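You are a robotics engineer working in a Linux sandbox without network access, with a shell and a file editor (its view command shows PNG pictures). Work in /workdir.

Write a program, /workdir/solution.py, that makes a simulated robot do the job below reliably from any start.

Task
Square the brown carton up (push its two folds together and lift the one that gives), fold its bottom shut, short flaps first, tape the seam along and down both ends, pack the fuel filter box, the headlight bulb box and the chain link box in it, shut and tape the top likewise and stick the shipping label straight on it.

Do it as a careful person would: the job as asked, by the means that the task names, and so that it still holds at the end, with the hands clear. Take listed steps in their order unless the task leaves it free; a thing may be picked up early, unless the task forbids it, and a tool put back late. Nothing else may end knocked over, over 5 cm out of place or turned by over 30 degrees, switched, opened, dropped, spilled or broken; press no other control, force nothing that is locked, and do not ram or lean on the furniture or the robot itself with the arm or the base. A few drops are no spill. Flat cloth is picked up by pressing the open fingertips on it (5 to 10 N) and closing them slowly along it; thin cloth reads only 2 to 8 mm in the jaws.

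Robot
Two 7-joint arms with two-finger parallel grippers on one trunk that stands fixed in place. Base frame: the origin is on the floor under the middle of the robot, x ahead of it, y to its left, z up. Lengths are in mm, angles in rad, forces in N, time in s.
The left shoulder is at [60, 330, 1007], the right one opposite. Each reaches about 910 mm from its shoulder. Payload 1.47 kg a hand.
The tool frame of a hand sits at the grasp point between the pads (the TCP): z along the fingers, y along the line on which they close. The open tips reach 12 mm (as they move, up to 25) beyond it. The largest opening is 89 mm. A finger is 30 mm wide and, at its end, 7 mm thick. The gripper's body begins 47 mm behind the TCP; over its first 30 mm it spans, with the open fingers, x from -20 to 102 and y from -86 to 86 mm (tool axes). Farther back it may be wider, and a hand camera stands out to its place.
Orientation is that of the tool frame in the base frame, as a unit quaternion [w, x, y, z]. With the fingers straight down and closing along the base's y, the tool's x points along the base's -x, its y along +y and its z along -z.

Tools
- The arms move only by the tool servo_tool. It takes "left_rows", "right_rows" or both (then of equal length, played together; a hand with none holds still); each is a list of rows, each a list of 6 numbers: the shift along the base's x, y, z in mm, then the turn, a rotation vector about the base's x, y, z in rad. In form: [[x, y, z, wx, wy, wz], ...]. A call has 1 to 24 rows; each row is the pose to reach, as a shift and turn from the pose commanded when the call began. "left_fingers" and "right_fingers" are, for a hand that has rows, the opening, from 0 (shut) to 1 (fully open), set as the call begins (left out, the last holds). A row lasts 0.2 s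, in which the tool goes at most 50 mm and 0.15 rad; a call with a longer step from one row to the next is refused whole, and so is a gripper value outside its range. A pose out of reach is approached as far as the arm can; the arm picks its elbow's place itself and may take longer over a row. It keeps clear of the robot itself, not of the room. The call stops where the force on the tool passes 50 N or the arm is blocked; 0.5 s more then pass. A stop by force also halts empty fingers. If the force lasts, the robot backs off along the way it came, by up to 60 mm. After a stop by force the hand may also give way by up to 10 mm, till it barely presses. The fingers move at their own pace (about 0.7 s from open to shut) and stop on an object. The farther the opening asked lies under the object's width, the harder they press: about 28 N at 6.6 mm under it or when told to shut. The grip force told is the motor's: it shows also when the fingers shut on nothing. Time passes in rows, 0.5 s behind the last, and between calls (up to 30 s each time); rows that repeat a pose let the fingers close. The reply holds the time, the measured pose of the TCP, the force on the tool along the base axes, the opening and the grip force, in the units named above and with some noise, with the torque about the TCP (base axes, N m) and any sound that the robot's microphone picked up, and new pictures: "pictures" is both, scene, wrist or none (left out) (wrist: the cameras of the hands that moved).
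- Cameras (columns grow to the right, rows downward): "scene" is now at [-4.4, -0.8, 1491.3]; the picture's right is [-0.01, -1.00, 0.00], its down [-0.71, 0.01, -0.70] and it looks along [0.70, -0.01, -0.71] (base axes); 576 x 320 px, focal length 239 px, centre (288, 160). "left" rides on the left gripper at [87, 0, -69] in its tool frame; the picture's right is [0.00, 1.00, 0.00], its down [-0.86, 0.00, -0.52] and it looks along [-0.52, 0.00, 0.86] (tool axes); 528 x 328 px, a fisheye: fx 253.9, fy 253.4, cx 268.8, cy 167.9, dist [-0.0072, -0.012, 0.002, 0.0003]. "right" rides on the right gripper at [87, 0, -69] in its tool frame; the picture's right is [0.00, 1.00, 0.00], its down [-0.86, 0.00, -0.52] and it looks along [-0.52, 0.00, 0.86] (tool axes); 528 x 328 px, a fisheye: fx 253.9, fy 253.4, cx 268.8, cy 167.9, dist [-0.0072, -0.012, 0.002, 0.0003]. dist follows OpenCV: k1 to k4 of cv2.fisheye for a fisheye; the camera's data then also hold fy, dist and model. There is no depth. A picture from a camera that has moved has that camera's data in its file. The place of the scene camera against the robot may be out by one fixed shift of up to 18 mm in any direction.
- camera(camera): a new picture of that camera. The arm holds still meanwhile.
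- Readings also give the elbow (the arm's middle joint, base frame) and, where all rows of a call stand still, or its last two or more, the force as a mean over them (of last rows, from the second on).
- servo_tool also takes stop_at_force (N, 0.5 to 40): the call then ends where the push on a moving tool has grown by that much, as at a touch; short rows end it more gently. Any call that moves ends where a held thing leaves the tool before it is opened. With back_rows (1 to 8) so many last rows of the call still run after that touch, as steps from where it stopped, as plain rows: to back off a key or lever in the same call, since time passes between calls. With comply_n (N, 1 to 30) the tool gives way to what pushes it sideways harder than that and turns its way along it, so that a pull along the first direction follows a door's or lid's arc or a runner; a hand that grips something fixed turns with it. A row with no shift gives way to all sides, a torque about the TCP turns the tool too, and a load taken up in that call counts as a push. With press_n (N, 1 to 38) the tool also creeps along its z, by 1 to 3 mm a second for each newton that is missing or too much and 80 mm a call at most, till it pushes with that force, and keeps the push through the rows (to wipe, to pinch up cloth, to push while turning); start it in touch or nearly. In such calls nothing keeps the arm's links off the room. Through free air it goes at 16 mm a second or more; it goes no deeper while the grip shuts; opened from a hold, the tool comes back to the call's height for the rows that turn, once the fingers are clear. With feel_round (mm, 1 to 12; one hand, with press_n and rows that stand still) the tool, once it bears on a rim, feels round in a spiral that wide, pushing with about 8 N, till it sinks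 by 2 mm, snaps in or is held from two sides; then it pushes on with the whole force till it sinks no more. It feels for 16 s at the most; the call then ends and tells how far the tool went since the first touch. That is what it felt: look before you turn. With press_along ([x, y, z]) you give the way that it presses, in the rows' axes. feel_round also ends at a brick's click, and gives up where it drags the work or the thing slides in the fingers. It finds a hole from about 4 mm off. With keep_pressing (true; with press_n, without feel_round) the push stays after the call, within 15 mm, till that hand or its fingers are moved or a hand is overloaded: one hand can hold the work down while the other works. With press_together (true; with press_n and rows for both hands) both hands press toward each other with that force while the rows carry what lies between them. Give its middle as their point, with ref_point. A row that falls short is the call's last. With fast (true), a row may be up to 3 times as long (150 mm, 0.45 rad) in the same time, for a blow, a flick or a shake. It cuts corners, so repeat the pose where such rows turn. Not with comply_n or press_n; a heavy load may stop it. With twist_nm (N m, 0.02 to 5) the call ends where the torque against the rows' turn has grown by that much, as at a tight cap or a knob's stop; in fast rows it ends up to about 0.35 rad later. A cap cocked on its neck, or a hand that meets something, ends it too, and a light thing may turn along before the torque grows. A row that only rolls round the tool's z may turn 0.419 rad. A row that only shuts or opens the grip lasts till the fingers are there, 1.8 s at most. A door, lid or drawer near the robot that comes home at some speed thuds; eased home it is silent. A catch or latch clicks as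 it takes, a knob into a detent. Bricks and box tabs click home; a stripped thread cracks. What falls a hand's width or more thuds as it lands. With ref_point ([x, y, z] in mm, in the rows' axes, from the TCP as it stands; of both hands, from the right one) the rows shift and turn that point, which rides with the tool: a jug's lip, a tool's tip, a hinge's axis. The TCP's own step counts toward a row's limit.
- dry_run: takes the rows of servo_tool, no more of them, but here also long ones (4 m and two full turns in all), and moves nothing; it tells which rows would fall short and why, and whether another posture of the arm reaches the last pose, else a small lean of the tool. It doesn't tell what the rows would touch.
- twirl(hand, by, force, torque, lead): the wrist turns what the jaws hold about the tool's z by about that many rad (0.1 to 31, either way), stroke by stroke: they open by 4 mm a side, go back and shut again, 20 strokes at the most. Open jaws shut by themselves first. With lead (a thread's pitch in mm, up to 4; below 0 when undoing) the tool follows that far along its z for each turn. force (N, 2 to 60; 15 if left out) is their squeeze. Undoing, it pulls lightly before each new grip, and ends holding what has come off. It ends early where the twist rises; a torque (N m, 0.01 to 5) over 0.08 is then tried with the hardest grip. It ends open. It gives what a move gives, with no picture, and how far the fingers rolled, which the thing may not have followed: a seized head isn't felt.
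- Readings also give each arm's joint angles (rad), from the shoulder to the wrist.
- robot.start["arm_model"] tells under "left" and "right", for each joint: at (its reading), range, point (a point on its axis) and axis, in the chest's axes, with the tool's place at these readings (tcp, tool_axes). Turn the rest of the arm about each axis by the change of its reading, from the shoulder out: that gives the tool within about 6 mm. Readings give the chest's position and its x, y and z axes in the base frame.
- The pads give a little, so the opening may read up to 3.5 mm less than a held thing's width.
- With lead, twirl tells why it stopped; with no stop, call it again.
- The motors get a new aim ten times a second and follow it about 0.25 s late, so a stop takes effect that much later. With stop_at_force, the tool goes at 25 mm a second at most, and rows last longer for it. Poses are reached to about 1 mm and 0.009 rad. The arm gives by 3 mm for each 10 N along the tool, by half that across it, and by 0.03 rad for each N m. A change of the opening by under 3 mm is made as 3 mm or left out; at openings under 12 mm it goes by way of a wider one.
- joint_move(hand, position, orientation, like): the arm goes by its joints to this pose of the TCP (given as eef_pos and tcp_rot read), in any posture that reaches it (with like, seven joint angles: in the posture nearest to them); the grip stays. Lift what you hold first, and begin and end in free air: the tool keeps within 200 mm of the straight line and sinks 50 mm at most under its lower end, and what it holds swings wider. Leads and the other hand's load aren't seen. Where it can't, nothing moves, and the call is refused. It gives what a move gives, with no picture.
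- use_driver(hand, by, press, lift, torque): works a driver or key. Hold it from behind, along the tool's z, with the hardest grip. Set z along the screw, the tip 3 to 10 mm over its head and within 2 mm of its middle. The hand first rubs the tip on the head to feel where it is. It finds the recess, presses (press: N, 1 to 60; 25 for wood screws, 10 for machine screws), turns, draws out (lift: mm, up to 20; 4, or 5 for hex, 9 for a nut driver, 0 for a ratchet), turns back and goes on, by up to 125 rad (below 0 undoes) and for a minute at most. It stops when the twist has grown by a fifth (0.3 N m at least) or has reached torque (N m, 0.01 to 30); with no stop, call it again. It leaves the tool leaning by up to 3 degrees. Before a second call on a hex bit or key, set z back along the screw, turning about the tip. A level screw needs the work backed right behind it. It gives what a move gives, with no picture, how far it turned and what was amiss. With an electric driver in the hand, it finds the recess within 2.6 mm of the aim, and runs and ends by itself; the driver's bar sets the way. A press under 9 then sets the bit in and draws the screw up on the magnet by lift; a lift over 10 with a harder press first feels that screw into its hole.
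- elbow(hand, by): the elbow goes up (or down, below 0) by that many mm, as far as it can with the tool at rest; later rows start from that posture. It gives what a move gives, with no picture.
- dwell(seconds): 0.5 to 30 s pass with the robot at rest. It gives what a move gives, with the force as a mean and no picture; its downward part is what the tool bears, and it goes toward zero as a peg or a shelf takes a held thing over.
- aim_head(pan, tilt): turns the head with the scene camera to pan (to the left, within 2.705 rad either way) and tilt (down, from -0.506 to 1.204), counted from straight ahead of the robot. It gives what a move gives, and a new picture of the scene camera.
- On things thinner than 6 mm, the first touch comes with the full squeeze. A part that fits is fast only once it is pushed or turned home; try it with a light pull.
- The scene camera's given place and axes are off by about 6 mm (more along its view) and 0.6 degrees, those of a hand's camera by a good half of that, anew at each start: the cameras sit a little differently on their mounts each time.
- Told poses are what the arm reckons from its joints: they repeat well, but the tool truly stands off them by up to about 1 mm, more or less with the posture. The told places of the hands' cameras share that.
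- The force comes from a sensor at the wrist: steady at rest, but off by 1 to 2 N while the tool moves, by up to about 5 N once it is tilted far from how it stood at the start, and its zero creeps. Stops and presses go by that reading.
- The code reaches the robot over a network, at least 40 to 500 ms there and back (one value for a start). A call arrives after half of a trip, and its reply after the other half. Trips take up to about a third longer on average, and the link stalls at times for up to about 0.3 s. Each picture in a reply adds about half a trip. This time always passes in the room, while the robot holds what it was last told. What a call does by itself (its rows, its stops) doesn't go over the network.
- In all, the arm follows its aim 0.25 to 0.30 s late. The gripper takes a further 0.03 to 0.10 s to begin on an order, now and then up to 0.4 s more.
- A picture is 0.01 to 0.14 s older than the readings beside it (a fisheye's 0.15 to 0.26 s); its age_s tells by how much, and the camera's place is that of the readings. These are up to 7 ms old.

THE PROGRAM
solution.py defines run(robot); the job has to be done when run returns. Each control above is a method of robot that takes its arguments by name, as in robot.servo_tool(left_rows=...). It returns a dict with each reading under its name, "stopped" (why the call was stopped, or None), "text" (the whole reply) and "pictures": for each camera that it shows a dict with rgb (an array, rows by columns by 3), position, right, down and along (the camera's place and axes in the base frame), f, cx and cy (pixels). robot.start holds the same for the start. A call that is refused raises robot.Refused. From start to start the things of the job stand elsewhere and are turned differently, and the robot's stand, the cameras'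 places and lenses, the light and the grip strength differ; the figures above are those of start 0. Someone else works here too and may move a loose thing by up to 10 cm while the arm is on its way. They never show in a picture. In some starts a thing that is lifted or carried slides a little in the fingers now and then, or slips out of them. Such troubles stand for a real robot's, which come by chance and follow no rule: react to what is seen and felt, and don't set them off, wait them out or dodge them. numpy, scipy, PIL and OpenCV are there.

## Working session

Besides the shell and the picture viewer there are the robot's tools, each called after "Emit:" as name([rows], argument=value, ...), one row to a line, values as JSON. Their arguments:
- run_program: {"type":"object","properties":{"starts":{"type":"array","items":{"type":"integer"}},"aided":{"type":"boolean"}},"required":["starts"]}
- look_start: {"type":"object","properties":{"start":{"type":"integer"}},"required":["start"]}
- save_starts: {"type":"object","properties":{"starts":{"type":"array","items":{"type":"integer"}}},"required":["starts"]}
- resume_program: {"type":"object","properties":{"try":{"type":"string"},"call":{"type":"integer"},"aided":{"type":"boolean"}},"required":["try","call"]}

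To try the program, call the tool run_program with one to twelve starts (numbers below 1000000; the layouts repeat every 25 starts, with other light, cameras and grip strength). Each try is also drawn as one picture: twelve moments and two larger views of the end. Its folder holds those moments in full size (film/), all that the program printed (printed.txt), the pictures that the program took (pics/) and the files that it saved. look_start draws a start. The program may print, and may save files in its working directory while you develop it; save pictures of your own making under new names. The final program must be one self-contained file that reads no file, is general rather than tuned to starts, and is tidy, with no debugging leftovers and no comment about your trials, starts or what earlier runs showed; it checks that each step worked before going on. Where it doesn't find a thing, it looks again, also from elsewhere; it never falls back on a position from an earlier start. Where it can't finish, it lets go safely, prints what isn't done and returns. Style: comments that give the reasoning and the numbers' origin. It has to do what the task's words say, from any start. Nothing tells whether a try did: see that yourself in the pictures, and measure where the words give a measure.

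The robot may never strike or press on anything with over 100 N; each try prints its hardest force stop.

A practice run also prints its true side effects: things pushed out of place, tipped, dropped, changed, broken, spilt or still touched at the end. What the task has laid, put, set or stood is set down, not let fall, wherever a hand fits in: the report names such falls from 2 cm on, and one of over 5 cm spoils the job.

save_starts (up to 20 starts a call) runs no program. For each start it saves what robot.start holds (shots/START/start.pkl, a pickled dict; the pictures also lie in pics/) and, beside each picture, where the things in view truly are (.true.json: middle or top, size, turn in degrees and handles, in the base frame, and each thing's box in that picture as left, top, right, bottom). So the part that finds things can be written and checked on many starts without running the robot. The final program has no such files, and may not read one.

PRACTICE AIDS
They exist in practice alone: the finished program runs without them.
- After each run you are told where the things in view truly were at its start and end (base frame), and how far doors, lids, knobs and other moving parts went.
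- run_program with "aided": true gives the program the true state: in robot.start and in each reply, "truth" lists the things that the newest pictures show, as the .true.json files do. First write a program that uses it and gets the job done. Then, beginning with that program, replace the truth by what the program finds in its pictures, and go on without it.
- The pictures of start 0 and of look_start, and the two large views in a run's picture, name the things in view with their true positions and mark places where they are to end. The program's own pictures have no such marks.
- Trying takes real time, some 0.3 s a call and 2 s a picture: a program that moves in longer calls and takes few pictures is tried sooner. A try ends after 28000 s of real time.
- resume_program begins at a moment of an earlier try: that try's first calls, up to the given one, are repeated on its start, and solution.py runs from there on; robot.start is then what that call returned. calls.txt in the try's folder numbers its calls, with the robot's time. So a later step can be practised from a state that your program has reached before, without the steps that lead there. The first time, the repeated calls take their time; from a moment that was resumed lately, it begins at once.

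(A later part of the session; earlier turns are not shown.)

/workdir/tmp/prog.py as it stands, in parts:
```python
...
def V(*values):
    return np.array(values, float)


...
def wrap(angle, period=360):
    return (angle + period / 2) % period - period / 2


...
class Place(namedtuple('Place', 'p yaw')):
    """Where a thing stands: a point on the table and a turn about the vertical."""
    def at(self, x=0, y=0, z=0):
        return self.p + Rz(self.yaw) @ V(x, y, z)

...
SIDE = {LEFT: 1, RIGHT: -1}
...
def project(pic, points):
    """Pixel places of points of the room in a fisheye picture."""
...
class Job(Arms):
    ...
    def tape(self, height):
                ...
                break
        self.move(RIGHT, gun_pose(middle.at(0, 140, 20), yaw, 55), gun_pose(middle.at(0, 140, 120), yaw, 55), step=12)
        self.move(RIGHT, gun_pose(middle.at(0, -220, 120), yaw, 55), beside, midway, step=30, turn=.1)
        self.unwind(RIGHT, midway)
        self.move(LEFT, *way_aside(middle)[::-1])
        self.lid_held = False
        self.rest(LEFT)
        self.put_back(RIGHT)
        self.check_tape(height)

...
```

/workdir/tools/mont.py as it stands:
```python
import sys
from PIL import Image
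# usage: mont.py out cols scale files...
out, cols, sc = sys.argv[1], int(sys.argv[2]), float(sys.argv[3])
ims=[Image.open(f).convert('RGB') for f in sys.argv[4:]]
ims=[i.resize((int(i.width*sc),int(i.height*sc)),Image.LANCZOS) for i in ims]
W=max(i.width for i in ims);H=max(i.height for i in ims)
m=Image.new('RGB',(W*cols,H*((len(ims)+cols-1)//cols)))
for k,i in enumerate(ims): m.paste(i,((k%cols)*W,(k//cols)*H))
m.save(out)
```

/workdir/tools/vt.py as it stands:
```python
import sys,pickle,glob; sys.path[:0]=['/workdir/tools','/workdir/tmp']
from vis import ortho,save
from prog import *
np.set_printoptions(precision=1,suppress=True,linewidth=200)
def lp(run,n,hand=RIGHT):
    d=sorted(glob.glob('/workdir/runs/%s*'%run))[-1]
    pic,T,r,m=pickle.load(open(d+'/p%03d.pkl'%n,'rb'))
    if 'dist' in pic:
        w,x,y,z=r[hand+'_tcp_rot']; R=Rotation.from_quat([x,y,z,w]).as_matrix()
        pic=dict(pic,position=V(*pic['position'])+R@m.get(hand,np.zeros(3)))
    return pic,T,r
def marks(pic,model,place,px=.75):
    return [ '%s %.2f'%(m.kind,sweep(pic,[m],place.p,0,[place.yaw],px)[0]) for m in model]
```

Emit:
run_program(starts=[50,54,56,57,69,71], aided=true)

```text
start 50: the program ran to its end; ended at 451 s after 192 calls; force stops 0; side effects: none; picture: runs/052_start50/film.png
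truly, at the start (base frame, mm): brown carton middle [658.0, -162.0, 802.0], turned -97.0 degrees; fuel filter box middle [599.0, 229.0, 822.0], turned 31.0 degrees; brown carton inside top [616.0, -157.0, 878.0], turned -97.0 degrees; headlight bulb box middle [574.0, 91.0, 820.0], turned 75.0 degrees; chain link box middle [738.0, 246.0, 814.0], turned -139.0 degrees; shipping label middle [673.0, 78.0, 875.0], turned -91.0 degrees; brown carton front bottom flap middle [572.0, -152.0, 802.0], turned to 0.0 degrees (shut 90.0, open 0.0); brown carton left bottom flap middle [580.0, -122.0, 808.0], turned to 0.0 degrees (shut 90.0, open 0.0); brown carton back bottom flap middle [554.0, -300.0, 811.0], turned to 0.0 degrees (shut 90.0, open 0.0)
truly, at the end (base frame, mm): brown carton middle [466.0, -174.0, 924.0], turned -90.0 degrees; fuel filter box middle [599.0, 229.0, 822.0], turned 31.0 degrees; brown carton inside top [543.0, -175.0, 966.0], turned -90.0 degrees; headlight bulb box middle [574.0, 91.0, 820.0], turned 75.0 degrees; chain link box middle [738.0, 246.0, 814.0], turned -139.0 degrees; shipping label middle [673.0, 78.0, 875.0], turned -91.0 degrees; brown carton right wall middle [542.0, -284.0, 924.0], turned to 87.9 degrees (shut 90.0, open 0.0); brown carton right bottom flap middle [543.0, -246.0, 968.0], turned to 89.9 degrees (shut 90.0, open 0.0); brown carton left wall middle [544.0, -70.0, 924.0], turned to 87.9 degrees (shut 90.0, open 0.0); brown carton left bottom flap middle [542.0, -108.0, 968.0], turned to 89.9 degrees (shut 90.0, open 0.0); brown carton right top flap middle [542.0, -284.0, 842.0], turned to -0.0 degrees (shut 90.0, open 0.0); brown carton front bottom flap middle [504.0, -174.0, 972.0], turned to 90.2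 degrees (shut 90.0, open 0.0); brown carton left top flap middle [544.0, -70.0, 842.0], turned to 0.0 degrees (shut 90.0, open 0.0); brown carton back bottom flap middle [581.0, -180.0, 972.0], turned to 89.8 degrees (shut 90.0, open 0.0); label stand middle [691.0, 78.0, 837.0], turned -91.0 degrees; red tape gun middle [667.0, -564.0, 829.0], turned 23.0 degrees
truly, parts that move: brown carton front bottom flap turns from 90 (shut) to 0 (open) degrees: 0 at the start, 0 to 90.3 on the way, 90.2 at the end; brown carton left bottom flap turns from 90 (shut) to 0 (open) degrees: 0 at the start, 0 to 90 on the way, 89.9 at the end; brown carton back bottom flap turns from 90 (shut) to 0 (open) degrees: 0 at the start, 0 to 90.3 on the way, 89.8 at the end; brown carton back wall turns from 90 (shut) to 0 (open) degrees: 178 at the start, 45 to 178 on the way, 92.1 at the end; brown carton back top flap turns from 90 (shut) to 0 (open) degrees: 0 at the start, -0.5 to 2.5 on the way, 1.1 at the end; brown carton left wall turns from 90 (shut) to 0 (open) degrees: 2 at the start, 2 to 135 on the way, 87.9 at the end; brown carton left top flap turns from 90 (shut) to 0 (open) degrees: 0 at the start, 0 to 0 on the way, 0 at the end; brown carton front top flap turns from 90 (shut) to 0 (open) degrees: 0 at the start, -0.7 to 2.2 on the way, 0.7 at the end
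SETBACK tape the bottom the tape does not run along the seam and down both ends

start 54: the program ran to its end; ended at 419 s after 190 calls; force stops 0; side effects: none; picture: runs/052_start54/film.png
truly, at the start (base frame, mm): fuel filter box middle [557.0, 306.0, 822.0], turned -136.0 degrees; brown carton inside top [548.0, -104.0, 878.0], turned -117.0 degrees; headlight bulb box middle [463.0, 43.0, 820.0], turned -10.0 degrees; chain link box middle [549.0, 84.0, 814.0], turned 83.0 degrees; shipping label middle [646.0, 83.0, 875.0], turned -71.0 degrees; brown carton back bottom flap middle [440.0, -217.0, 811.0], turned to 0.0 degrees (shut 90.0, open 0.0); brown carton right bottom flap middle [430.0, -246.0, 804.0], turned to -0.0 degrees (shut 90.0, open 0.0); brown carton back wall middle [517.0, -257.0, 811.0], turned to 178.0 degrees (shut 90.0, open 0.0); brown carton front bottom flap middle [509.0, -84.0, 802.0], turned to 0.0 degrees (shut 90.0, open 0.0); brown carton left bottom flap middle [526.0, -59.0, 808.0], turned to 0.0 degrees (shut 90.0, open 0.0); label stand middle [663.0, 89.0, 837.0], turned -71.0 degrees; brown carton back top flap middle [594.0, -296.0, 811.0], turned to 0.0 degrees (shut 90.0, open 0.0); brown carton left wall middle [600.0, -97.0, 808.0], turned to 2.0 degrees (shut 90.0, open 0.0); brown carton front top flap middle [663.0, -163.0, 802.0], turned to 0.0 degrees (shut 90.0, open 0.0); brown carton left top flap middle [673.0, -134.0, 808.0], turned to 0.0 degrees (shut 90.0, open 0.0); red tape gun middle [587.0, -480.0, 829.0], turned 4.0 degrees
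truly, at the end (base frame, mm): brown carton middle [427.0, -175.0, 924.0], turned -90.0 degrees; fuel filter box middle [557.0, 306.0, 822.0], turned -136.0 degrees; brown carton inside top [504.0, -175.0, 966.0], turned -90.0 degrees; headlight bulb box middle [463.0, 43.0, 820.0], turned -10.0 degrees; chain link box middle [549.0, 84.0, 814.0], turned 83.0 degrees; shipping label middle [646.0, 83.0, 875.0], turned -71.0 degrees; brown carton right wall middle [503.0, -284.0, 924.0], turned to 88.3 degrees (shut 90.0, open 0.0); brown carton right bottom flap middle [504.0, -246.0, 968.0], turned to 89.8 degrees (shut 90.0, open 0.0); brown carton left wall middle [504.0, -71.0, 924.0], turned to 88.3 degrees (shut 90.0, open 0.0); brown carton left bottom flap middle [503.0, -109.0, 968.0], turned to 89.8 degrees (shut 90.0, open 0.0); red tape gun middle [588.0, -480.0, 829.0], turned 4.0 degrees; brown carton right top flap middle [503.0, -284.0, 842.0], turned to -0.0 degrees (shut 90.0, open 0.0); brown carton front bottom flap middle [465.0, -175.0, 972.0], turned to 90.2 degrees (shut 90.0, open 0.0); brown carton left top flap middle [504.0, -71.0, 842.0], turned to 0.0 degrees (shut 90.0, open 0.0); brown carton back bottom flap middle [542.0, -180.0, 972.0], turned to 89.8 degrees (shut 90.0, open 0.0); label stand middle [663.0, 89.0, 837.0], turned -71.0 degrees
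truly, parts that move: brown carton back bottom flap turns from 90 (shut) to 0 (open) degrees: 0 at the start, 0 to 90.3 on the way, 89.8 at the end; brown carton right bottom flap turns from 90 (shut) to 0 (open) degrees: -0 at the start, -0 to 90.8 on the way, 89.8 at the end; brown carton back wall turns from 90 (shut) to 0 (open) degrees: 178 at the start, 45 to 178 on the way, 91.7 at the end; brown carton front bottom flap turns from 90 (shut) to 0 (open) degrees: 0 at the start, 0 to 90.3 on the way, 90.2 at the end; brown carton left bottom flap turns from 90 (shut) to 0 (open) degrees: 0 at the start, 0 to 90.6 on the way, 89.8 at the end; brown carton back top flap turns from 90 (shut) to 0 (open) degrees: 0 at the start, -0.8 to 3.9 on the way, 1.2 at the end; brown carton left wall turns from 90 (shut) to 0 (open) degrees: 2 at the start, 2 to 135 on the way, 88.3 at the end; brown carton front top flap turns from 90 (shut) to 0 (open) degrees: 0 at the start, -1.3 to 11.1 on the way, 1 at the end
SETBACK tape the bottom the tape does not run along the seam and down both ends

start 56: the program ran to its end; ended at 271 s after 120 calls; force stops 0; side effects: lot carton back bottom is still touched; lot carton front bottom is still touched; lot gun is still touched; picture: runs/052_start56/film.png
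truly, at the start (base frame, mm): brown carton middle [441.0, -175.0, 802.0], turned -86.0 degrees; fuel filter box middle [438.0, 32.0, 822.0], turned -36.0 degrees; brown carton inside top [399.0, -178.0, 878.0], turned -86.0 degrees; headlight bulb box middle [487.0, 199.0, 820.0], turned -63.0 degrees; chain link box middle [584.0, 283.0, 814.0], turned 147.0 degrees; shipping label middle [597.0, 61.0, 875.0], turned -98.0 degrees; brown carton left wall middle [439.0, -145.0, 808.0], turned to 2.0 degrees (shut 90.0, open 0.0); brown carton left bottom flap middle [357.0, -150.0, 808.0], turned to 0.0 degrees (shut 90.0, open 0.0); brown carton front bottom flap middle [355.0, -181.0, 802.0], turned to 0.0 degrees (shut 90.0, open 0.0); brown carton back wall middle [451.0, -325.0, 811.0], turned to 178.0 degrees (shut 90.0, open 0.0); brown carton back bottom flap middle [364.0, -330.0, 811.0], turned to 0.0 degrees (shut 90.0, open 0.0); brown carton left top flap middle [521.0, -140.0, 808.0], turned to 0.0 degrees (shut 90.0, open 0.0); brown carton front top flap middle [527.0, -170.0, 802.0], turned to 0.0 degrees (shut 90.0, open 0.0); brown carton back top flap middle [537.0, -319.0, 811.0], turned to 0.0 degrees (shut 90.0, open 0.0); label stand middle [615.0, 59.0, 837.0], turned -98.0 degrees; red tape gun middle [543.0, -518.0, 829.0], turned 13.0 degrees
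truly, at the end (base frame, mm): brown carton middle [419.0, -189.0, 924.0], turned -90.0 degrees; fuel filter box middle [438.0, 32.0, 822.0], turned -36.0 degrees; brown carton inside top [495.0, -189.0, 966.0], turned -90.0 degrees; headlight bulb box middle [487.0, 199.0, 820.0], turned -63.0 degrees; chain link box middle [584.0, 283.0, 814.0], turned 147.0 degrees; shipping label middle [597.0, 61.0, 875.0], turned -98.0 degrees; brown carton left bottom flap middle [496.0, -121.0, 968.0], turned to 90.0 degrees (shut 90.0, open 0.0); brown carton left wall middle [496.0, -82.0, 924.0], turned to 90.1 degrees (shut 90.0, open 0.0); brown carton front bottom flap middle [457.0, -189.0, 972.0], turned to 90.3 degrees (shut 90.0, open 0.0); brown carton back bottom flap middle [534.0, -189.0, 972.0], turned to 90.3 degrees (shut 90.0, open 0.0); red tape gun middle [499.0, -430.0, 1110.0], turned -80.0 degrees; brown carton back wall middle [572.0, -189.0, 924.0], turned to 89.9 degrees (shut 90.0, open 0.0); brown carton right bottom flap middle [495.0, -258.0, 968.0], turned to 90.0 degrees (shut 90.0, open 0.0); brown carton left top flap middle [496.0, -82.0, 841.0], turned to 0.0 degrees (shut 90.0, open 0.0); brown carton front top flap middle [418.0, -189.0, 838.0], turned to -1.1 degrees (shut 90.0, open 0.0); brown carton back top flap middle [570.0, -189.0, 838.0], turned to 3.2 degrees (shut 90.0, open 0.0)
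truly, parts that move: brown carton left wall turns from 90 (shut) to 0 (open) degrees: 2 at the start, 2 to 135 on the way, 90.1 at the end; brown carton left bottom flap turns from 90 (shut) to 0 (open) degrees: 0 at the start, 0 to 90 on the way, 90 at the end; brown carton front bottom flap turns from 90 (shut) to 0 (open) degrees: 0 at the start, 0 to 90.3 on the way, 90.3 at the end; brown carton back wall turns from 90 (shut) to 0 (open) degrees: 178 at the start, 45 to 178 on the way, 89.9 at the end; brown carton back bottom flap turns from 90 (shut) to 0 (open) degrees: 0 at the start, 0 to 90.3 on the way, 90.3 at the end; brown carton left top flap turns from 90 (shut) to 0 (open) degrees: 0 at the start, 0 to 0 on the way, 0 at the end; brown carton front top flap turns from 90 (shut) to 0 (open) degrees: 0 at the start, -1.5 to 2.5 on the way, -1.1 at the end; brown carton back top flap turns from 90 (shut) to 0 (open) degrees: 0 at the start, -0.5 to 3.6 on the way, 3.2 at the end
SETBACK tape the bottom a pose is out of reach

start 57: the program ran to its end; ended at 428 s after 217 calls; force stops 0; side effects: lot gun on the floor; picture: runs/052_start57/film.png
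truly, at the start (base frame, mm): fuel filter box middle [661.0, 73.0, 822.0], turned 120.0 degrees; brown carton inside top [608.0, -285.0, 878.0], turned -90.0 degrees; headlight bulb box middle [519.0, -46.0, 820.0], turned -167.0 degrees; chain link box middle [628.0, -64.0, 814.0], turned -168.0 degrees; shipping label middle [722.0, -60.0, 875.0], turned -90.0 degrees; brown carton back bottom flap middle [564.0, -435.0, 811.0], turned to 0.0 degrees (shut 90.0, open 0.0); brown carton back wall middle [650.0, -435.0, 811.0], turned to 178.0 degrees (shut 90.0, open 0.0); brown carton front bottom flap middle [564.0, -285.0, 802.0], turned to 0.0 degrees (shut 90.0, open 0.0); brown carton left bottom flap middle [568.0, -255.0, 808.0], turned to 0.0 degrees (shut 90.0, open 0.0); brown carton left wall middle [650.0, -255.0, 808.0], turned to 2.0 degrees (shut 90.0, open 0.0); brown carton back top flap middle [736.0, -435.0, 811.0], turned to 0.0 degrees (shut 90.0, open 0.0); red tape gun middle [659.0, -676.0, 829.0], turned 10.0 degrees; brown carton front top flap middle [736.0, -285.0, 802.0], turned to 0.0 degrees (shut 90.0, open 0.0); brown carton left top flap middle [732.0, -255.0, 808.0], turned to 0.0 degrees (shut 90.0, open 0.0)
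truly, at the end (base frame, mm): brown carton middle [476.0, -179.0, 924.0], turned -90.0 degrees; fuel filter box middle [661.0, 73.0, 822.0], turned 120.0 degrees; brown carton inside top [553.0, -180.0, 966.0], turned -90.0 degrees; headlight bulb box middle [524.0, 240.0, 820.0], turned 180.0 degrees; chain link box middle [665.0, 320.0, 814.0], turned 180.0 degrees; shipping label middle [722.0, -60.0, 875.0], turned -90.0 degrees; brown carton left wall middle [554.0, -73.0, 924.0], turned to 89.7 degrees (shut 90.0, open 0.0); brown carton left bottom flap middle [554.0, -111.0, 968.0], turned to 89.8 degrees (shut 90.0, open 0.0); carton leaflet middle [969.0, -660.0, 924.0], turned -90.0 degrees
truly, parts that move: brown carton back bottom flap turns from 90 (shut) to 0 (open) degrees: 0 at the start, 0 to 90.3 on the way, 89.9 at the end; brown carton back wall turns from 90 (shut) to 0 (open) degrees: 178 at the start, 45 to 178 on the way, 90.3 at the end; brown carton front bottom flap turns from 90 (shut) to 0 (open) degrees: 0 at the start, 0 to 90.3 on the way, 90.2 at the end; brown carton left bottom flap turns from 90 (shut) to 0 (open) degrees: 0 at the start, 0 to 90.2 on the way, 89.8 at the end; brown carton left wall turns from 90 (shut) to 0 (open) degrees: 2 at the start, 2 to 135 on the way, 89.7 at the end; brown carton back top flap turns from 90 (shut) to 0 (open) degrees: 0 at the start, -0.6 to 3.4 on the way, 1.4 at the end; brown carton front top flap turns from 90 (shut) to 0 (open) degrees: 0 at the start, -0.8 to 4.6 on the way, 0.9 at the end; brown carton left top flap turns from 90 (shut) to 0 (open) degrees: 0 at the start, 0 to 0 on the way, 0 at the end
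SETBACK tape the bottom stopped in row 19 (right hand): the held thing left the tool; the commanded pose is now the measured

start 69: the program ran to its end; ended at 344 s after 171 calls; force stops 0; side effects: lot carton front bottom is still touched; lot gun is still touched; picture: runs/052_start69/film.png
truly, at the start (base frame, mm): fuel filter box middle [417.0, 31.0, 822.0], turned 71.0 degrees; brown carton inside top [573.0, -183.0, 879.0], turned 178.0 degrees; headlight bulb box middle [509.0, 210.0, 820.0], turned -88.0 degrees; chain link box middle [528.0, 103.0, 814.0], turned 6.0 degrees; shipping label middle [536.0, -18.0, 875.0], turned -96.0 degrees; brown carton back wall middle [422.0, -220.0, 811.0], turned to 178.0 degrees (shut 90.0, open 0.0); label stand middle [553.0, -20.0, 837.0], turned -96.0 degrees; brown carton back top flap middle [419.0, -307.0, 811.0], turned to 0.0 degrees (shut 90.0, open 0.0); brown carton back bottom flap middle [424.0, -134.0, 811.0], turned to 0.0 degrees (shut 90.0, open 0.0); brown carton right bottom flap middle [394.0, -137.0, 804.0], turned to -0.0 degrees (shut 90.0, open 0.0); brown carton front top flap middle [569.0, -311.0, 802.0], turned to -0.0 degrees (shut 90.0, open 0.0); brown carton left wall middle [601.0, -226.0, 808.0], turned to 2.0 degrees (shut 90.0, open 0.0); brown carton front bottom flap middle [574.0, -139.0, 802.0], turned to -0.0 degrees (shut 90.0, open 0.0); brown carton left top flap middle [599.0, -308.0, 808.0], turned to 0.0 degrees (shut 90.0, open 0.0); brown carton left bottom flap middle [604.0, -143.0, 808.0], turned to 0.0 degrees (shut 90.0, open 0.0)
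truly, at the end (base frame, mm): brown carton middle [367.0, -228.0, 924.0], turned -89.0 degrees; fuel filter box middle [417.0, 31.0, 822.0], turned 71.0 degrees; brown carton inside top [444.0, -227.0, 966.0], turned -89.0 degrees; headlight bulb box middle [509.0, 210.0, 820.0], turned -88.0 degrees; chain link box middle [528.0, 103.0, 814.0], turned 6.0 degrees; shipping label middle [536.0, -18.0, 875.0], turned -96.0 degrees; brown carton front bottom flap middle [405.0, -227.0, 972.0], turned to 90.3 degrees (shut 90.0, open 0.0); red tape gun middle [443.0, -99.0, 1124.0], turned -89.0 degrees; brown carton left bottom flap middle [441.0, -161.0, 968.0], turned to 90.0 degrees (shut 90.0, open 0.0); brown carton back bottom flap middle [482.0, -231.0, 972.0], turned to 90.2 degrees (shut 90.0, open 0.0); brown carton left wall middle [442.0, -123.0, 924.0], turned to 87.9 degrees (shut 90.0, open 0.0); brown carton right wall middle [446.0, -336.0, 924.0], turned to 87.9 degrees (shut 90.0, open 0.0); brown carton front top flap middle [367.0, -228.0, 838.0], turned to 0.1 degrees (shut 90.0, open 0.0); brown carton back wall middle [520.0, -231.0, 924.0], turned to 92.1 degrees (shut 90.0, open 0.0); brown carton left top flap middle [442.0, -123.0, 841.0], turned to 0.0 degrees (shut 90.0, open 0.0); brown carton back top flap middle [519.0, -231.0, 838.0], turned to 2.6 degrees (shut 90.0, open 0.0)
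truly, parts that move: brown carton back wall turns from 90 (shut) to 0 (open) degrees: 178 at the start, 45 to 178 on the way, 92.1 at the end; brown carton back top flap turns from 90 (shut) to 0 (open) degrees: 0 at the start, -0.8 to 3.8 on the way, 2.6 at the end; brown carton back bottom flap turns from 90 (shut) to 0 (open) degrees: 0 at the start, 0 to 90.3 on the way, 90.2 at the end; brown carton right bottom flap turns from 90 (shut) to 0 (open) degrees: -0 at the start, -0.1 to 90.6 on the way, 90 at the end; brown carton front top flap turns from 90 (shut) to 0 (open) degrees: -0 at the start, -0.9 to 15.7 on the way, 0.1 at the end; brown carton left wall turns from 90 (shut) to 0 (open) degrees: 2 at the start, 2 to 135 on the way, 87.9 at the end; brown carton front bottom flap turns from 90 (shut) to 0 (open) degrees: -0 at the start, -0 to 90.3 on the way, 90.3 at the end; brown carton left top flap turns from 90 (shut) to 0 (open) degrees: 0 at the start, 0 to 0 on the way, 0 at the end
SETBACK tape the bottom a pose is out of reach

start 71: the program ran to its end; ended at 350 s after 163 calls; force stops 0; side effects: lot carton front bottom is still touched; lot gun is still touched; picture: runs/052_start71/film.png
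truly, at the start (base frame, mm): brown carton middle [461.0, -138.0, 802.0], turned -84.0 degrees; fuel filter box middle [438.0, 27.0, 822.0], turned 20.0 degrees; brown carton inside top [419.0, -142.0, 879.0], turned -84.0 degrees; headlight bulb box middle [419.0, 112.0, 820.0], turned -9.0 degrees; chain link box middle [503.0, 295.0, 814.0], turned 114.0 degrees; shipping label middle [571.0, 60.0, 875.0], turned -55.0 degrees; label stand middle [586.0, 71.0, 837.0], turned -55.0 degrees; brown carton left bottom flap middle [376.0, -116.0, 808.0], turned to 0.0 degrees (shut 90.0, open 0.0); brown carton front bottom flap middle [375.0, -147.0, 802.0], turned to -0.0 degrees (shut 90.0, open 0.0); brown carton back bottom flap middle [391.0, -296.0, 811.0], turned to 0.0 degrees (shut 90.0, open 0.0); brown carton left wall middle [458.0, -108.0, 808.0], turned to 2.0 degrees (shut 90.0, open 0.0); brown carton back wall middle [476.0, -287.0, 811.0], turned to 178.0 degrees (shut 90.0, open 0.0); brown carton left top flap middle [540.0, -100.0, 808.0], turned to 0.0 degrees (shut 90.0, open 0.0); brown carton front top flap middle [547.0, -129.0, 802.0], turned to -0.0 degrees (shut 90.0, open 0.0); brown carton back top flap middle [562.0, -278.0, 811.0], turned to 0.0 degrees (shut 90.0, open 0.0)
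truly, at the end (base frame, mm): brown carton middle [398.0, -178.0, 924.0], turned -90.0 degrees; fuel filter box middle [655.0, 259.0, 822.0], turned 0.0 degrees; brown carton inside top [474.0, -178.0, 966.0], turned -90.0 degrees; headlight bulb box middle [419.0, 112.0, 820.0], turned -9.0 degrees; chain link box middle [503.0, 295.0, 814.0], turned 114.0 degrees; shipping label middle [571.0, 60.0, 875.0], turned -55.0 degrees; brown carton front bottom flap middle [436.0, -178.0, 972.0], turned to 90.3 degrees (shut 90.0, open 0.0); red tape gun middle [477.0, -41.0, 1121.0], turned -86.0 degrees; brown carton left bottom flap middle [473.0, -111.0, 968.0], turned to 90.0 degrees (shut 90.0, open 0.0); brown carton back bottom flap middle [513.0, -181.0, 972.0], turned to 90.0 degrees (shut 90.0, open 0.0); brown carton left wall middle [474.0, -73.0, 924.0], turned to 88.5 degrees (shut 90.0, open 0.0); brown carton right wall middle [475.0, -287.0, 924.0], turned to 88.5 degrees (shut 90.0, open 0.0); brown carton front top flap middle [398.0, -178.0, 838.0], turned to 0.1 degrees (shut 90.0, open 0.0); brown carton back wall middle [551.0, -181.0, 924.0], turned to 91.5 degrees (shut 90.0, open 0.0); brown carton left top flap middle [474.0, -73.0, 841.0], turned to 0.0 degrees (shut 90.0, open 0.0); brown carton back top flap middle [550.0, -181.0, 838.0], turned to 2.5 degrees (shut 90.0, open 0.0)
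truly, parts that move: brown carton left bottom flap turns from 90 (shut) to 0 (open) degrees: 0 at the start, 0 to 90.7 on the way, 90 at the end; brown carton front bottom flap turns from 90 (shut) to 0 (open) degrees: -0 at the start, -0 to 90.3 on the way, 90.3 at the end; brown carton back bottom flap turns from 90 (shut) to 0 (open) degrees: 0 at the start, 0 to 90.3 on the way, 90 at the end; brown carton left wall turns from 90 (shut) to 0 (open) degrees: 2 at the start, 2 to 135 on the way, 88.5 at the end; brown carton back wall turns from 90 (shut) to 0 (open) degrees: 178 at the start, 45 to 178 on the way, 91.5 at the end; brown carton left top flap turns from 90 (shut) to 0 (open) degrees: 0 at the start, 0 to 0 on the way, 0 at the end; brown carton front top flap turns from 90 (shut) to 0 (open) degrees: -0 at the start, -0.3 to 2.2 on the way, 0.1 at the end; brown carton back top flap turns from 90 (shut) to 0 (open) degrees: 0 at the start, -0.5 to 3.2 on the way, 2.5 at the end
SETBACK tape the bottom a pose is out of reach
```

```bash
cd /workdir; for s in 50 54 56 57 69 71; do echo "== $s"; grep -v '^\.' runs/052_start$s/log.txt | sed -n '/STEP 4/,$p' | grep -n 'tape$\|!\|snap\|thud' | grep -v 'make_way' | cut -c1-170; done; python3 tools/mont.py tmp/m.png 3 1 $(for s in 50 54; do ls runs/052_start$s/pics/*[tt].png | sort -V | tail -3; done)
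```

```text
== 50
57: 164 tape:1160   l[F -1,0,15] R[538,56,1086|F 1.5,4.8,-4.4|g22]  heard snap 
69:0.32 0.21 0.02 0.01 0.14 0.41 0.58 tape
70:0.70 0.68 tape
71:0.63 0.63 tape
72:!! SETBACK tape the bottom the tape does not run along the seam and down both ends
== 54
62: 162 tape:1160   l[F 1,3,12] R[508,39,1093|F -0.1,3.7,1.7|g22]  heard snap 
74:0.33 0.20 0.01 0.01 0.15 0.45 0.63 tape
75:0.63 0.00 tape
76:0.56 0.54 tape
77:!! SETBACK tape the bottom the tape does not run along the seam and down both ends
== 56
8: 115 tape:1136   l[F -1,-0,14] R[491,-379,1189|F 0.6,-0.2,-5.6|g22] !q 2.8,0.7,-2.8,2.5,-0.7,0.6,-3.1   
9: 117 tape:1136   l[F -1,-0,14] R[492,-382,1161|F 0.6,-0.6,-5.4|g22] !q 3.0,0.7,-3.1,2.5,-0.5,0.6,-3.1 !short 45 q 3.0,0.7,-3.1,2.5,-0.5,0.6,-3.1   
10:!! SETBACK tape the bottom a pose is out of reach
== 57
56: 204 tape:1160   l[F 3,6,14] R[552,52,1088|F -0.2,3.4,-4.3|g22]  heard snap 
61: 214 put_back:1112   R[602,-704,1106|F 0.2,0.2,0.0|g0] lbf90 lw90 C 476,-179,924 y-90 t90 heard thud !STOP stopped in row 19 (right hand): the held thing left the tool
62:!! SETBACK tape the bottom stopped in row 19 (right hand): the held thing left the tool; the commanded pose is now the measured one
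== 69
38: 168 roll_to:1147   l[F 1,2,16] R[438,-46,1157|F 0.8,0.2,0.7|g22] !short 14 q 0.8,-0.1,0.3,1.9,-1.0,1.5,-2.2   
39:!! SETBACK tape the bottom a pose is out of reach
== 71
39: 160 roll_to:1147   l[F 4,2,20] R[471,15,1153|F 0.8,-1.4,-0.6|g22] !short 32 q 0.1,0.4,1.2,1.6,-1.3,1.9,-2.2   
40:!! SETBACK tape the bottom a pose is out of reach
```

View /workdir/tmp/m.png

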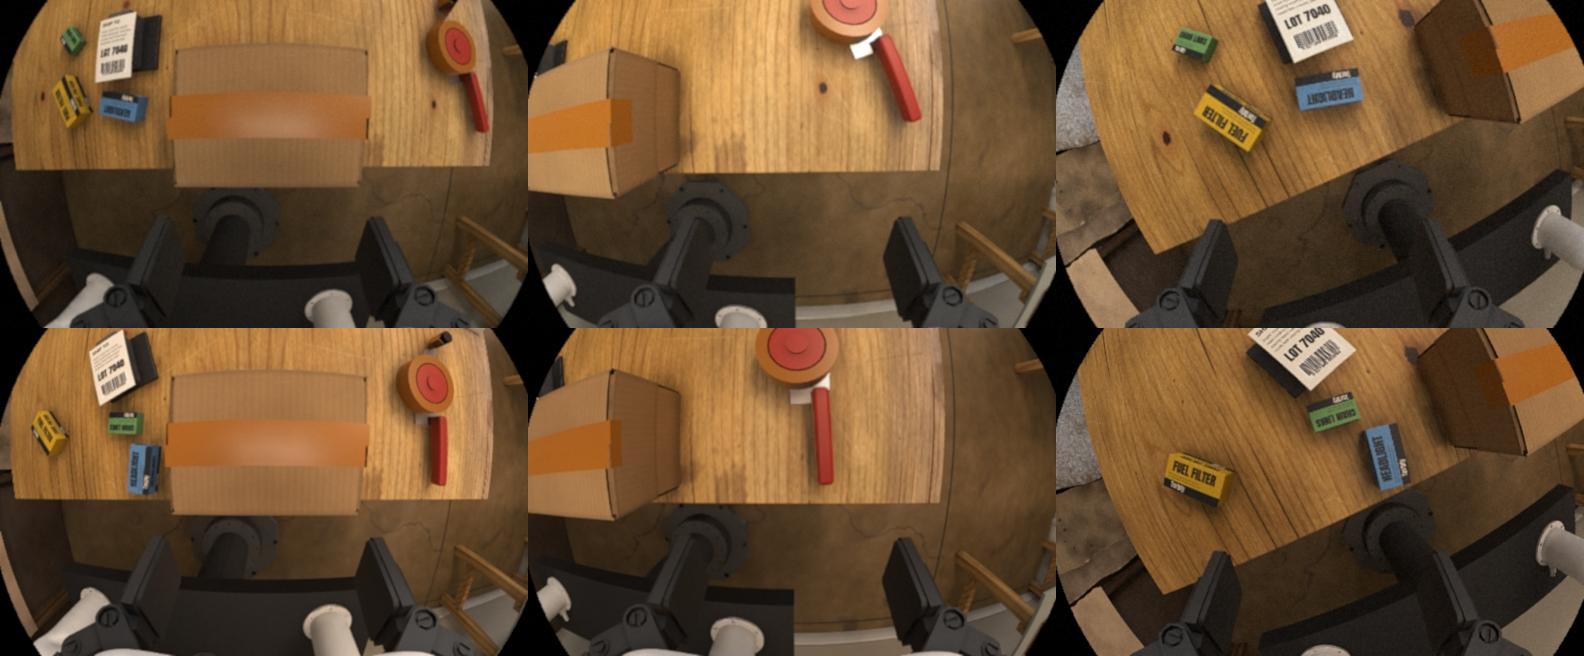

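```bash
cd /workdir && cat tools/q.py tools/roll.py; python3 tools/q.py 052_start56 110 117 117 | cut -c1-330; python3 tools/q.py 052_start69 166 168 168 | cut -c1-330;  python3 tools/q.py 052_start71 158 160 160 | cut -c1-330; grep -n "^11[2-4] " runs/052_start56/calls.txt | cut -c1-200
```

```text
import pickle,sys,glob,numpy as np
np.set_printoptions(precision=1,suppress=True,linewidth=200)
d=sorted(glob.glob('/workdir/runs/%s*'%sys.argv[1]))[-1]
for n,ch,r,T in pickle.load(open(d+'/recs.pkl','rb')):
    if int(sys.argv[2])<=n<=int(sys.argv[3]):
        print(n,ch[:1],np.array(r['left_joint angles']),np.array(r['right_joint angles']))
        if str(n) in sys.argv[4:]: print(r['text']); print([k for k in r if not k.startswith(('left','right'))])
import sys; sys.path[:0]=['/workdir/tools']
from vt import *
d=sorted(glob.glob('/workdir/runs/%s*'%sys.argv[1]))[-1]; C=None; idle=[]
lo,hi=(map(int,sys.argv[2:4]) if len(sys.argv)>3 else (0,9999))
for n,ch,r,T in pickle.load(open(d+'/recs.pkl','rb')):
    if 'brown carton' in T and 'back wall' in T:
        c=(V(*T['brown carton']['centre'])+T['back wall']['centre'])/2; yaw=wrap(T['brown carton']['yaw']+90,180)
    w,x,y,z=r['right_tcp_rot']; R=Rotation.from_quat([x,y,z,w]).as_matrix(); Gm=R@ori(0,45).T
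    if ch[0].startswith('wait') and ch[1].startswith('tape'): idle.append(V(*r['right_force']))
    if ch[0].startswith(('roll_to','tape','cut')) and len(idle)>1 and lo<=n<=hi:
        pitch=math.degrees(math.atan2(-Gm[2,0],-Gm[1,0])); part=(pitch-40)/55
        F=V(*r['right_force'])-part*idle[-1]-(1-part)*idle[-2]
        print(n,(V(*r['right_eef_pos'])+Gm@ROLLER-c)@Rz(yaw),'p%.0f'%pitch,'F',F[1:],'%.1f@%.0f'%(norm(F[1:]),math.degrees(math.atan2(F[1],F[2]))),'M %.2f'%r['right_ft_torque'][0],r['text'].count('heard') and r['text'].split('heard:')[1].split('\n')[0] or '')
110 ['take:877'] [ 0.7  0.2 -0.1  1.9  1.   0.7 -1.6] [ 1.7  0.1 -2.3  2.5  1.4  0.6 -1.9]
111 ['travel:534'] [ 0.7  0.2 -0.1  1.9  1.   0.7 -1.6] [ 1.9  0.7 -2.6  2.2  0.9  1.1 -2.3]
112 ['travel:534'] [ 0.7  0.2 -0.1  1.9  1.   0.7 -1.6] [ 2.   0.8 -2.6  2.2  0.9  1.1 -2.5]
114 ['unwind:476'] [ 0.7  0.2 -0.1  1.9  1.   0.7 -1.6] [ 2.   0.8 -2.6  2.2  0.9  1.1 -2.5]
115 ['tape:1136'] [ 0.7  0.2 -0.1  1.9  1.   0.7 -1.6] [ 2.8  0.7 -2.8  2.5 -0.7  0.6 -3.1]
116 ['wait:464'] [ 0.7  0.2 -0.1  1.9  1.   0.7 -1.6] [ 2.8  0.7 -2.8  2.5 -0.7  0.6 -3.1]
117 ['tape:1136'] [ 0.7  0.2 -0.1  1.9  1.   0.7 -1.6] [ 3.   0.7 -3.1  2.5 -0.5  0.6 -3.1]
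clock: 266.4
left_eef_pos: [491.2, -115.6, 998.8]
left_tcp_rot: [0.269, 0.655, -0.647, 0.282]
left_force: [-1.2, -0.1, 14.3]
left_ft_torque: [-0.07, 0.01, -0.03]
left_finger_gap: 48.8
left_gripper_force: 1.6
left_joint angles: [0.724, 0.201, -0.072, 1.92, 1.018, 0.728, -1.595]
left_elbow: [145.1, 260.2, 1284.2]
right_eef_pos: [491.9, -382.4, 1160.7]
right_tcp_rot: [0.371, -0.094, 0.895, -0.231]
right_force: [0.6, -0.6, -5.4]
right_ft_torque: [0.17, 0.01, 0.02]
right_finger_gap: 22.0
right_gripper_force: 27.3
right_joint angles: [3.007, 0.698, -3.051, 2.478, -0.51, 0.565, -3.068]
right_elbow: [-86.1, -304.9, 1265.0]
right hand out of reach, approached as far as the arm can: row 5 (row 5: joint 3, 7 at its end (1 is at the shoulder); short by 8.0 mm and 0.105 rad)
right joints allow a turn about the tool's z of: [6.283, 0.0]
chest position: [-0.2, 0.1, 1007.1]
chest axes: [[1.0, 0.0, 0.0002], [0.0, 1.0, 0.0], [-0.0002, 0.0, 1.0]]
head pan, tilt: [-0.112, 0.922]
['stopped', 'text', 'clock', 'chest position', 'chest axes', 'head pan, tilt', 'taken', 'stopped in row 12 (left hand)', 'stopped in row 18 (right hand)']
166 ['roll_to:1147'] [ 1.   0.5  0.4  2.1  0.9 -1.  -1.5] [ 0.8 -0.4  0.1  2.1 -0.9  1.3 -2.3]
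167 ['roll_to:1147'] [ 1.   0.5  0.4  2.1  0.9 -1.  -1.5] [ 0.8 -0.2  0.2  2.  -0.9  1.4 -2.2]
168 ['roll_to:1147'] [ 1.   0.5  0.4  2.1  0.9 -1.  -1.5] [ 0.8 -0.1  0.3  1.9 -1.   1.5 -2.2]
clock: 340.4
left_eef_pos: [366.5, -226.9, 991.3]
left_tcp_rot: [-0.052, 0.567, -0.566, 0.596]
left_force: [0.6, 2.2, 15.8]
left_ft_torque: [0.19, -0.06, -0.14]
left_finger_gap: 0.0
left_gripper_force: 22.6
left_joint angles: [0.986, 0.518, 0.44, 2.079, 0.876, -1.002, -1.484]
left_elbow: [143.8, 162.0, 1238.0]
right_eef_pos: [438.0, -45.6, 1157.2]
right_tcp_rot: [0.357, -0.14, 0.862, -0.333]
right_force: [0.8, 0.2, 0.7]
right_ft_torque: [-0.35, 0.04, -0.12]
right_finger_gap: 22.1
right_gripper_force: 28.4
right_joint angles: [0.824, -0.099, 0.258, 1.895, -0.988, 1.529, -2.239]
right_elbow: [65.1, -304.9, 1304.0]
right hand out of reach, approached as far as the arm can: row 9 (row 9: the arm would meet the other arm; short by 6.0 mm and 0.017 rad)
right joints allow a turn about the tool's z of: [5.236, -0.698]
chest position: [-0.2, 0.2, 1007.1]
chest axes: [[1.0, 0.0, 0.0002], [0.0, 1.0, -0.0002], [-0.0002, 0.0002, 1.0]]
head pan, tilt: [0.026, 0.869]
['stopped', 'text', 'clock', 'chest position', 'chest axes', 'head pan, tilt', 'taken', 'stopped in row 13 (left hand)', 'stopped in row 18 (right hand)', 'heard']
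158 ['roll_to:1147'] [ 1.5  0.4 -0.2  2.2  0.9 -0.9 -1.2] [ 1.1 -0.  -0.1  1.8 -1.   1.5 -2.2]
159 ['roll_to:1147'] [ 1.5  0.4 -0.2  2.2  0.9 -0.9 -1.2] [ 0.1  0.4  1.2  1.6 -1.3  1.9 -2.2]
160 ['roll_to:1147'] [ 1.5  0.4 -0.2  2.2  0.9 -0.9 -1.2] [ 0.1  0.4  1.2  1.6 -1.3  1.9 -2.2]
clock: 345.5
left_eef_pos: [397.6, -176.9, 992.2]
left_tcp_rot: [-0.076, 0.592, -0.542, 0.592]
left_force: [3.5, 2.2, 19.8]
left_ft_torque: [0.38, 0.54, -0.37]
left_finger_gap: 0.0
left_gripper_force: 22.5
left_joint angles: [1.463, 0.407, -0.194, 2.236, 0.857, -0.857, -1.204]
left_elbow: [88.0, 169.0, 1256.0]
right_eef_pos: [470.6, 15.1, 1152.6]
right_tcp_rot: [0.353, -0.147, 0.853, -0.355]
right_force: [0.8, -1.4, -0.6]
right_ft_torque: [-0.02, 0.13, 0.05]
right_finger_gap: 21.8
right_gripper_force: 27.7
right_joint angles: [0.138, 0.361, 1.21, 1.59, -1.307, 1.855, -2.183]
right_elbow: [173.0, -265.0, 1274.8]
right hand out of reach, approached as far as the arm can: row 1 (row 1: the arm would meet the other arm; short by 4.0 mm and 0.017 rad)
right joints allow a turn about the tool's z of: [0.175, -0.873]
chest position: [-0.3, 0.2, 1006.9]
chest axes: [[1.0, 0.0, 0.0002], [0.0, 1.0, -0.0001], [-0.0002, 0.0001, 1.0]]
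head pan, tilt: [0.051, 0.904]
['stopped', 'text', 'clock', 'chest position', 'chest axes', 'head pan, tilt', 'taken', 'stopped in row 7 (left hand)', 'stopped in row 12 (left hand)', 'stopped in row 18 (right hand)', 'heard']
112:112 256.3 s servo_tool
113:113 257.7 s servo_tool
114:114 263.2 s servo_tool
```

```bash
cd /workdir && cat > tools/ft.py <<'E'
import sys,pickle,glob,numpy as np
np.set_printoptions(precision=2,suppress=True,linewidth=200)
d=glob.glob('/workdir/runs/%s*'%sys.argv[1])[0]; lo,hi=map(int,sys.argv[2:4]); h=sys.argv[4] if sys.argv[4:] else 'right'
for n,c,r,T in pickle.load(open(d+'/recs.pkl','rb')):
    if lo<=n<=hi:
        g=T.get('red tape gun')
        print(n,c[0],np.round(r[h+'_eef_pos']).astype(int),np.array(r[h+'_force']),np.array(r[h+'_ft_torque']),r[h+'_finger_gap'],r[h+'_gripper_force'],g and (np.round(g['centre']),g['yaw'],g['tilt']) or '')
E
python3 tools/ft.py 052_start57 204 214; python3 tools/ft.py 052_start54 108 132
```

```text
204 tape:1160 [ 552   52 1088] [-0.2  3.4 -4.3] [ 0.81 -0.04 -0.02] 22.1 28.5 (array([ 556.,   -2., 1054.]), -89.0, 91)
205 tape:1163 [ 552   46 1228] [ 0.2 -0.1 -4.5] [ 0.26 -0.01  0.  ] 22.1 27.6 (array([ 555.,   -4., 1187.]), -90.0, 90)
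206 tape:1164 [ 551 -390 1192] [ 0.   0.1 -4.5] [ 0.09 -0.11  0.01] 22.1 27.5 (array([ 545., -414., 1133.]), -99.0, 92)
207 tape:1164 [ 552 -422 1195] [ 0.8  0.6 -3.9] [-0.24  0.25 -0.01] 22.1 28.0 (array([ 573., -382., 1149.]), 54.0, 61)
208 unwind:471 [ 552 -423 1194] [ 0.1  0.1 -4.5] [-0.24  0.11  0.  ] 22.1 28.2 (array([ 573., -382., 1149.]), 54.0, 60)
209 wait:464 [ 552 -423 1194] [-0.1  0.1 -4.2] [-0.24  0.1  -0.01] 22.1 28.1 (array([ 573., -382., 1149.]), 54.0, 60)
210 tape:1166 [ 553 -423 1194] [ 0.2 -0.3 -4.2] [-0.21  0.14  0.02] 22.1 28.0 (array([ 573., -382., 1149.]), 54.0, 60)
211 travel:534 [ 552 -423 1194] [-0.2  0.  -4.2] [-0.23  0.1   0.  ] 22.1 27.8 (array([ 573., -382., 1149.]), 54.0, 60)
212 unwind:471 [ 552 -423 1194] [ 0.   0.1 -4.2] [-0.24  0.12 -0.02] 22.1 28.2 (array([ 573., -382., 1149.]), 54.0, 60)
213 wait:464 [ 552 -423 1194] [ 0.1 -0.1 -4.4] [-0.22  0.11  0.01] 22.1 27.8 (array([ 573., -382., 1149.]), 54.0, 60)
214 put_back:1112 [ 602 -704 1106] [0.2 0.2 0. ] [-0.01  0.   -0.01] 0.0 22.7 
108 tape:1136 [ 500 -379 1117] [-0.4  0.2 -1.4] [0.03 0.26 0.  ] 22.1 27.7 (array([ 504., -391., 1057.]), 87.0, 90)
109 wait:464 [ 500 -380 1117] [ 0.3 -0.3 -1.6] [0.06 0.32 0.03] 22.1 27.5 (array([ 504., -392., 1057.]), 89.0, 90)
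110 roll_to:1147 [ 501 -344 1117] [-0.4 -2.2 -2. ] [-0.29  0.25  0.02] 22.1 27.6 (array([ 505., -358., 1058.]), 89.0, 90)
111 roll_to:1147 [ 501 -343 1118] [ 0.  -3.4 -1.3] [-0.48  0.3   0.03] 22.1 28.1 (array([ 504., -357., 1058.]), 87.0, 90)
112 roll_to:1147 [ 501 -342 1130] [ 0.1 -3.7 -1.8] [-0.53  0.36  0.06] 22.1 27.2 (array([ 504., -356., 1070.]), 88.0, 90)
113 roll_to:1147 [ 501 -341 1144] [ 0.2 -3.7 -2. ] [-0.64  0.35  0.03] 22.1 28.1 (array([ 504., -355., 1084.]), 87.0, 90)
114 roll_to:1147 [ 501 -340 1157] [-0.3 -4.8 -1.8] [-0.66  0.32  0.08] 22.1 27.7 (array([ 504., -355., 1098.]), 88.0, 90)
115 roll_to:1147 [ 500 -341 1167] [-0.2 -3.9 -1.8] [-0.61  0.3   0.05] 22.1 28.0 (array([ 504., -355., 1107.]), 88.0, 90)
116 roll_to:1147 [ 501 -334 1176] [-0.6 -3.1  1.4] [-0.34  0.35  0.06] 22.1 27.6 (array([ 504., -349., 1116.]), 87.0, 90)
117 roll_to:1147 [ 501 -327 1178] [-0.6 -2.2 -1.1] [-0.04  0.36  0.13] 22.1 28.6 (array([ 504., -343., 1120.]), 87.0, 90)
118 roll_to:1147 [ 501 -325 1179] [-0.3 -3.2  0.1] [-0.35  0.39  0.06] 22.1 27.8 (array([ 504., -342., 1120.]), 72.0, 90)
119 roll_to:1147 [ 502 -316 1184] [-0.6 -3.5  2. ] [-0.36  0.37  0.03] 22.1 27.9 (array([ 505., -335., 1126.]), -89.0, 90)
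120 roll_to:1147 [ 502 -307 1187] [ 0.1 -1.5  1.4] [0.16 0.28 0.1 ] 22.1 27.7 (array([ 505., -327., 1128.]), -87.0, 90)
121 roll_to:1147 [ 502 -298 1188] [-0.1 -0.6 -1.1] [0.19 0.32 0.07] 22.1 27.7 (array([ 505., -319., 1130.]), -91.0, 90)
122 roll_to:1147 [ 502 -298 1187] [ 0.  -0.9  0.2] [0.2  0.27 0.09] 22.1 28.4 (array([ 505., -320., 1130.]), -88.0, 90)
123 roll_to:1147 [ 502 -298 1187] [-0.8 -1.2  2.9] [0.17 0.38 0.1 ] 22.1 27.6 (array([ 505., -319., 1130.]), -89.0, 90)
124 roll_to:1147 [ 502 -289 1188] [-0.4 -1.5  3.5] [0.21 0.34 0.12] 22.1 28.6 (array([ 505., -312., 1131.]), -89.0, 90)
125 roll_to:1147 [ 502 -276 1188] [ 0.1 -1.4  3. ] [0.21 0.42 0.11] 22.1 27.8 (array([ 505., -299., 1131.]), -89.0, 90)
126 roll_to:1147 [ 503 -261 1188] [ 0.1 -0.8 -0.4] [0.22 0.36 0.08] 22.1 28.0 (array([ 506., -284., 1131.]), -89.0, 90)
127 roll_to:1147 [ 503 -262 1188] [ 0.3 -0.8  1.1] [0.21 0.35 0.06] 22.1 27.9 (array([ 506., -285., 1131.]), -88.0, 90)
128 roll_to:1147 [ 502 -247 1188] [ 0.1 -1.5  4.9] [0.18 0.35 0.09] 22.1 27.4 (array([ 506., -270., 1131.]), -88.0, 90)
129 roll_to:1147 [ 503 -232 1188] [ 0.2 -1.5  2.7] [0.22 0.33 0.13] 22.1 27.6 (array([ 506., -254., 1131.]), -89.0, 90)
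130 roll_to:1147 [ 503 -217 1188] [-0.2 -1.1  2.4] [0.18 0.36 0.07] 22.1 28.0 (array([ 507., -240., 1131.]), -89.0, 90)
131 make_way:1119 [ 503 -217 1188] [-0.2 -0.9  2.8] [0.25 0.35 0.09] 22.1 27.9 (array([ 506., -240., 1131.]), -90.0, 90)
132 make_way:1120 [ 503 -217 1188] [ 0.  -1.   3.1] [0.29 0.31 0.11] 22.1 27.4 (array([ 507., -240., 1131.]), -89.0, 90)
```

```bash
cd /workdir && python3 tools/roll.py 052_start54 | (head -8; echo; tail -9) | cut -c1-80; echo; python3 tools/roll.py 052_start50 > tmp/r.txt; head -7 tmp/r.txt | cut -c1-80; tail -9 tmp/r.txt| head -6 | cut -c1-80; cat tools/vt.py; cat > tools/tails.py <<'E'
from vt import *
ims=[]
for run in sys.argv[1:]:
    d=glob.glob('/workdir/runs/%s*'%run)[0]
    for n,ch,r,T in pickle.load(open(d+'/recs.pkl','rb')):
        if 'right wall' in T and 'left wall' in T: c=(V(*T['right wall']['centre'])+T['left wall']['centre'])/2; yaw=wrap(T['brown carton']['yaw']+90,180) if 'brown carton' in T else 0
        if any(x.startswith('check_tape') for x in ch) and not any(x.startswith('measure') for x in ch) and ch[0].startswith('picture'):
            pic,_,rd,mount=pickle.load(open(d+'/p%03d.pkl'%n,'rb')); hand=min(HANDS,key=lambda h:norm(V(*rd[h+'_eef_pos'])-pic['position']))
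            pic=lp(run,n,hand); pic=pic[0] if isinstance(pic,tuple) else pic
            m=Place(c,yaw); pts=V(*[[m.at(x,SIDE[hand]*108.5,z) for x in np.arange(-60,60,.6)] for z in np.arange(60,-60,-.6)])
            im=cv2.remap(pic['rgb'],project(pic,pts),None,cv2.INTER_LINEAR)
            for z in range(-40,60,20): cv2.putText(im,'-%d'%z if z>=0 else '%d'%z,(0,int((60-z)/.6)+4),0,.4,(255,255,255))
            ims.append(im)
cv2.imwrite('/workdir/tmp/m.png',np.vstack([np.hstack((ims+[0*ims[0]]*8)[i:i+8]) for i in range(0,len(ims),8)])[...,::-1])
E
python3 tools/tails.py 052_start50 052_start54 050_start2
```

```text
110 [  -0.3 -120.2   -4.7] p94 F [-1.9 -0.4] 1.9@-102 M -0.29 
111 [  -1.  -119.1   -4.3] p94 F [-3.   0.3] 3.1@-85 M -0.48 
112 [  -1.2 -118.6    7.3] p94 F [-3.3 -0.2] 3.4@-94 M -0.53 
113 [  -0.9 -118.5   21. ] p94 F [-3.3 -0.4] 3.4@-97 M -0.64 
114 [  -1.3 -118.8   34.7] p93 F [-4.4 -0.2] 4.4@-93 M -0.66  rip
115 [  -1.6 -118.3   44.4] p94 F [-3.5 -0.2] 3.5@-94 M -0.61 
116 [  -0.9 -114.6   52.3] p93 F [-2.7  3. ] 4.0@-42 M -0.34  rip
117 [  -1.6 -112.1   54.3] p91 F [-1.7  0.4] 1.8@-76 M -0.04 


117 [  -1.3 -118.7   -4.9] p94 F [-3.5  0.6] 3.5@-80 M -0.76 
118 [  -1.3 -118.3    6.3] p94 F [-3.7 -0.4] 3.7@-96 M -0.74 
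119 [  -1.5 -117.9   20.3] p94 F [-3.2 -0.5] 3.2@-99 M -0.74  rip
120 [  -3.6 -117.8   33.9] p94 F [-3.7 -0.6] 3.7@-99 M -0.84  rip
121 [  -3.6 -117.9   43.5] p94 F [-3.6 -0.7] 3.7@-101 M -0.79 
122 [  -2.8 -117.7   49.3] p92 F [-3.9  0.1] 3.9@-89 M -0.80 
123 [  -2.7 -112.6   55.9] p91 F [-3.1  3.8] 4.9@-39 M -0.49  rip
160 [ -2.8 121.4  28.2] p42 F [4.1 0. ] 4.1@90 M 0.78 
161 [ -2.7 121.7  16.7] p42 F [3.9 0.1] 3.9@88 M 0.78  rip
162 [ -1.7 121.4   4.6] p42 F [3.8 0.2] 3.8@87 M 0.76  rip
163 [ -1.4 121.9  -7.6] p42 F [3.9 0.3] 3.9@85 M 0.76 
164 [ -0.9 122.4  -9.5] p48 F [ 4.2 -0.3] 4.2@95 M 0.73  snap
165 [ -1.9 142.3 118.8] p55 F [ 0.2 -0.2] 0.2@133 M 0.18 
import sys,pickle,glob; sys.path[:0]=['/workdir/tools','/workdir/tmp']
from vis import ortho,save
from prog import *
np.set_printoptions(precision=1,suppress=True,linewidth=200)
def lp(run,n,hand=RIGHT):
    d=sorted(glob.glob('/workdir/runs/%s*'%run))[-1]
    pic,T,r,m=pickle.load(open(d+'/p%03d.pkl'%n,'rb'))
    if 'dist' in pic:
        w,x,y,z=r[hand+'_tcp_rot']; R=Rotation.from_quat([x,y,z,w]).as_matrix()
        pic=dict(pic,position=V(*pic['position'])+R@m.get(hand,np.zeros(3)))
    return pic,T,r
def marks(pic,model,place,px=.75):
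    return [ '%s %.2f'%(m.kind,sweep(pic,[m],place.p,0,[place.yaw],px)[0]) for m in model]
```

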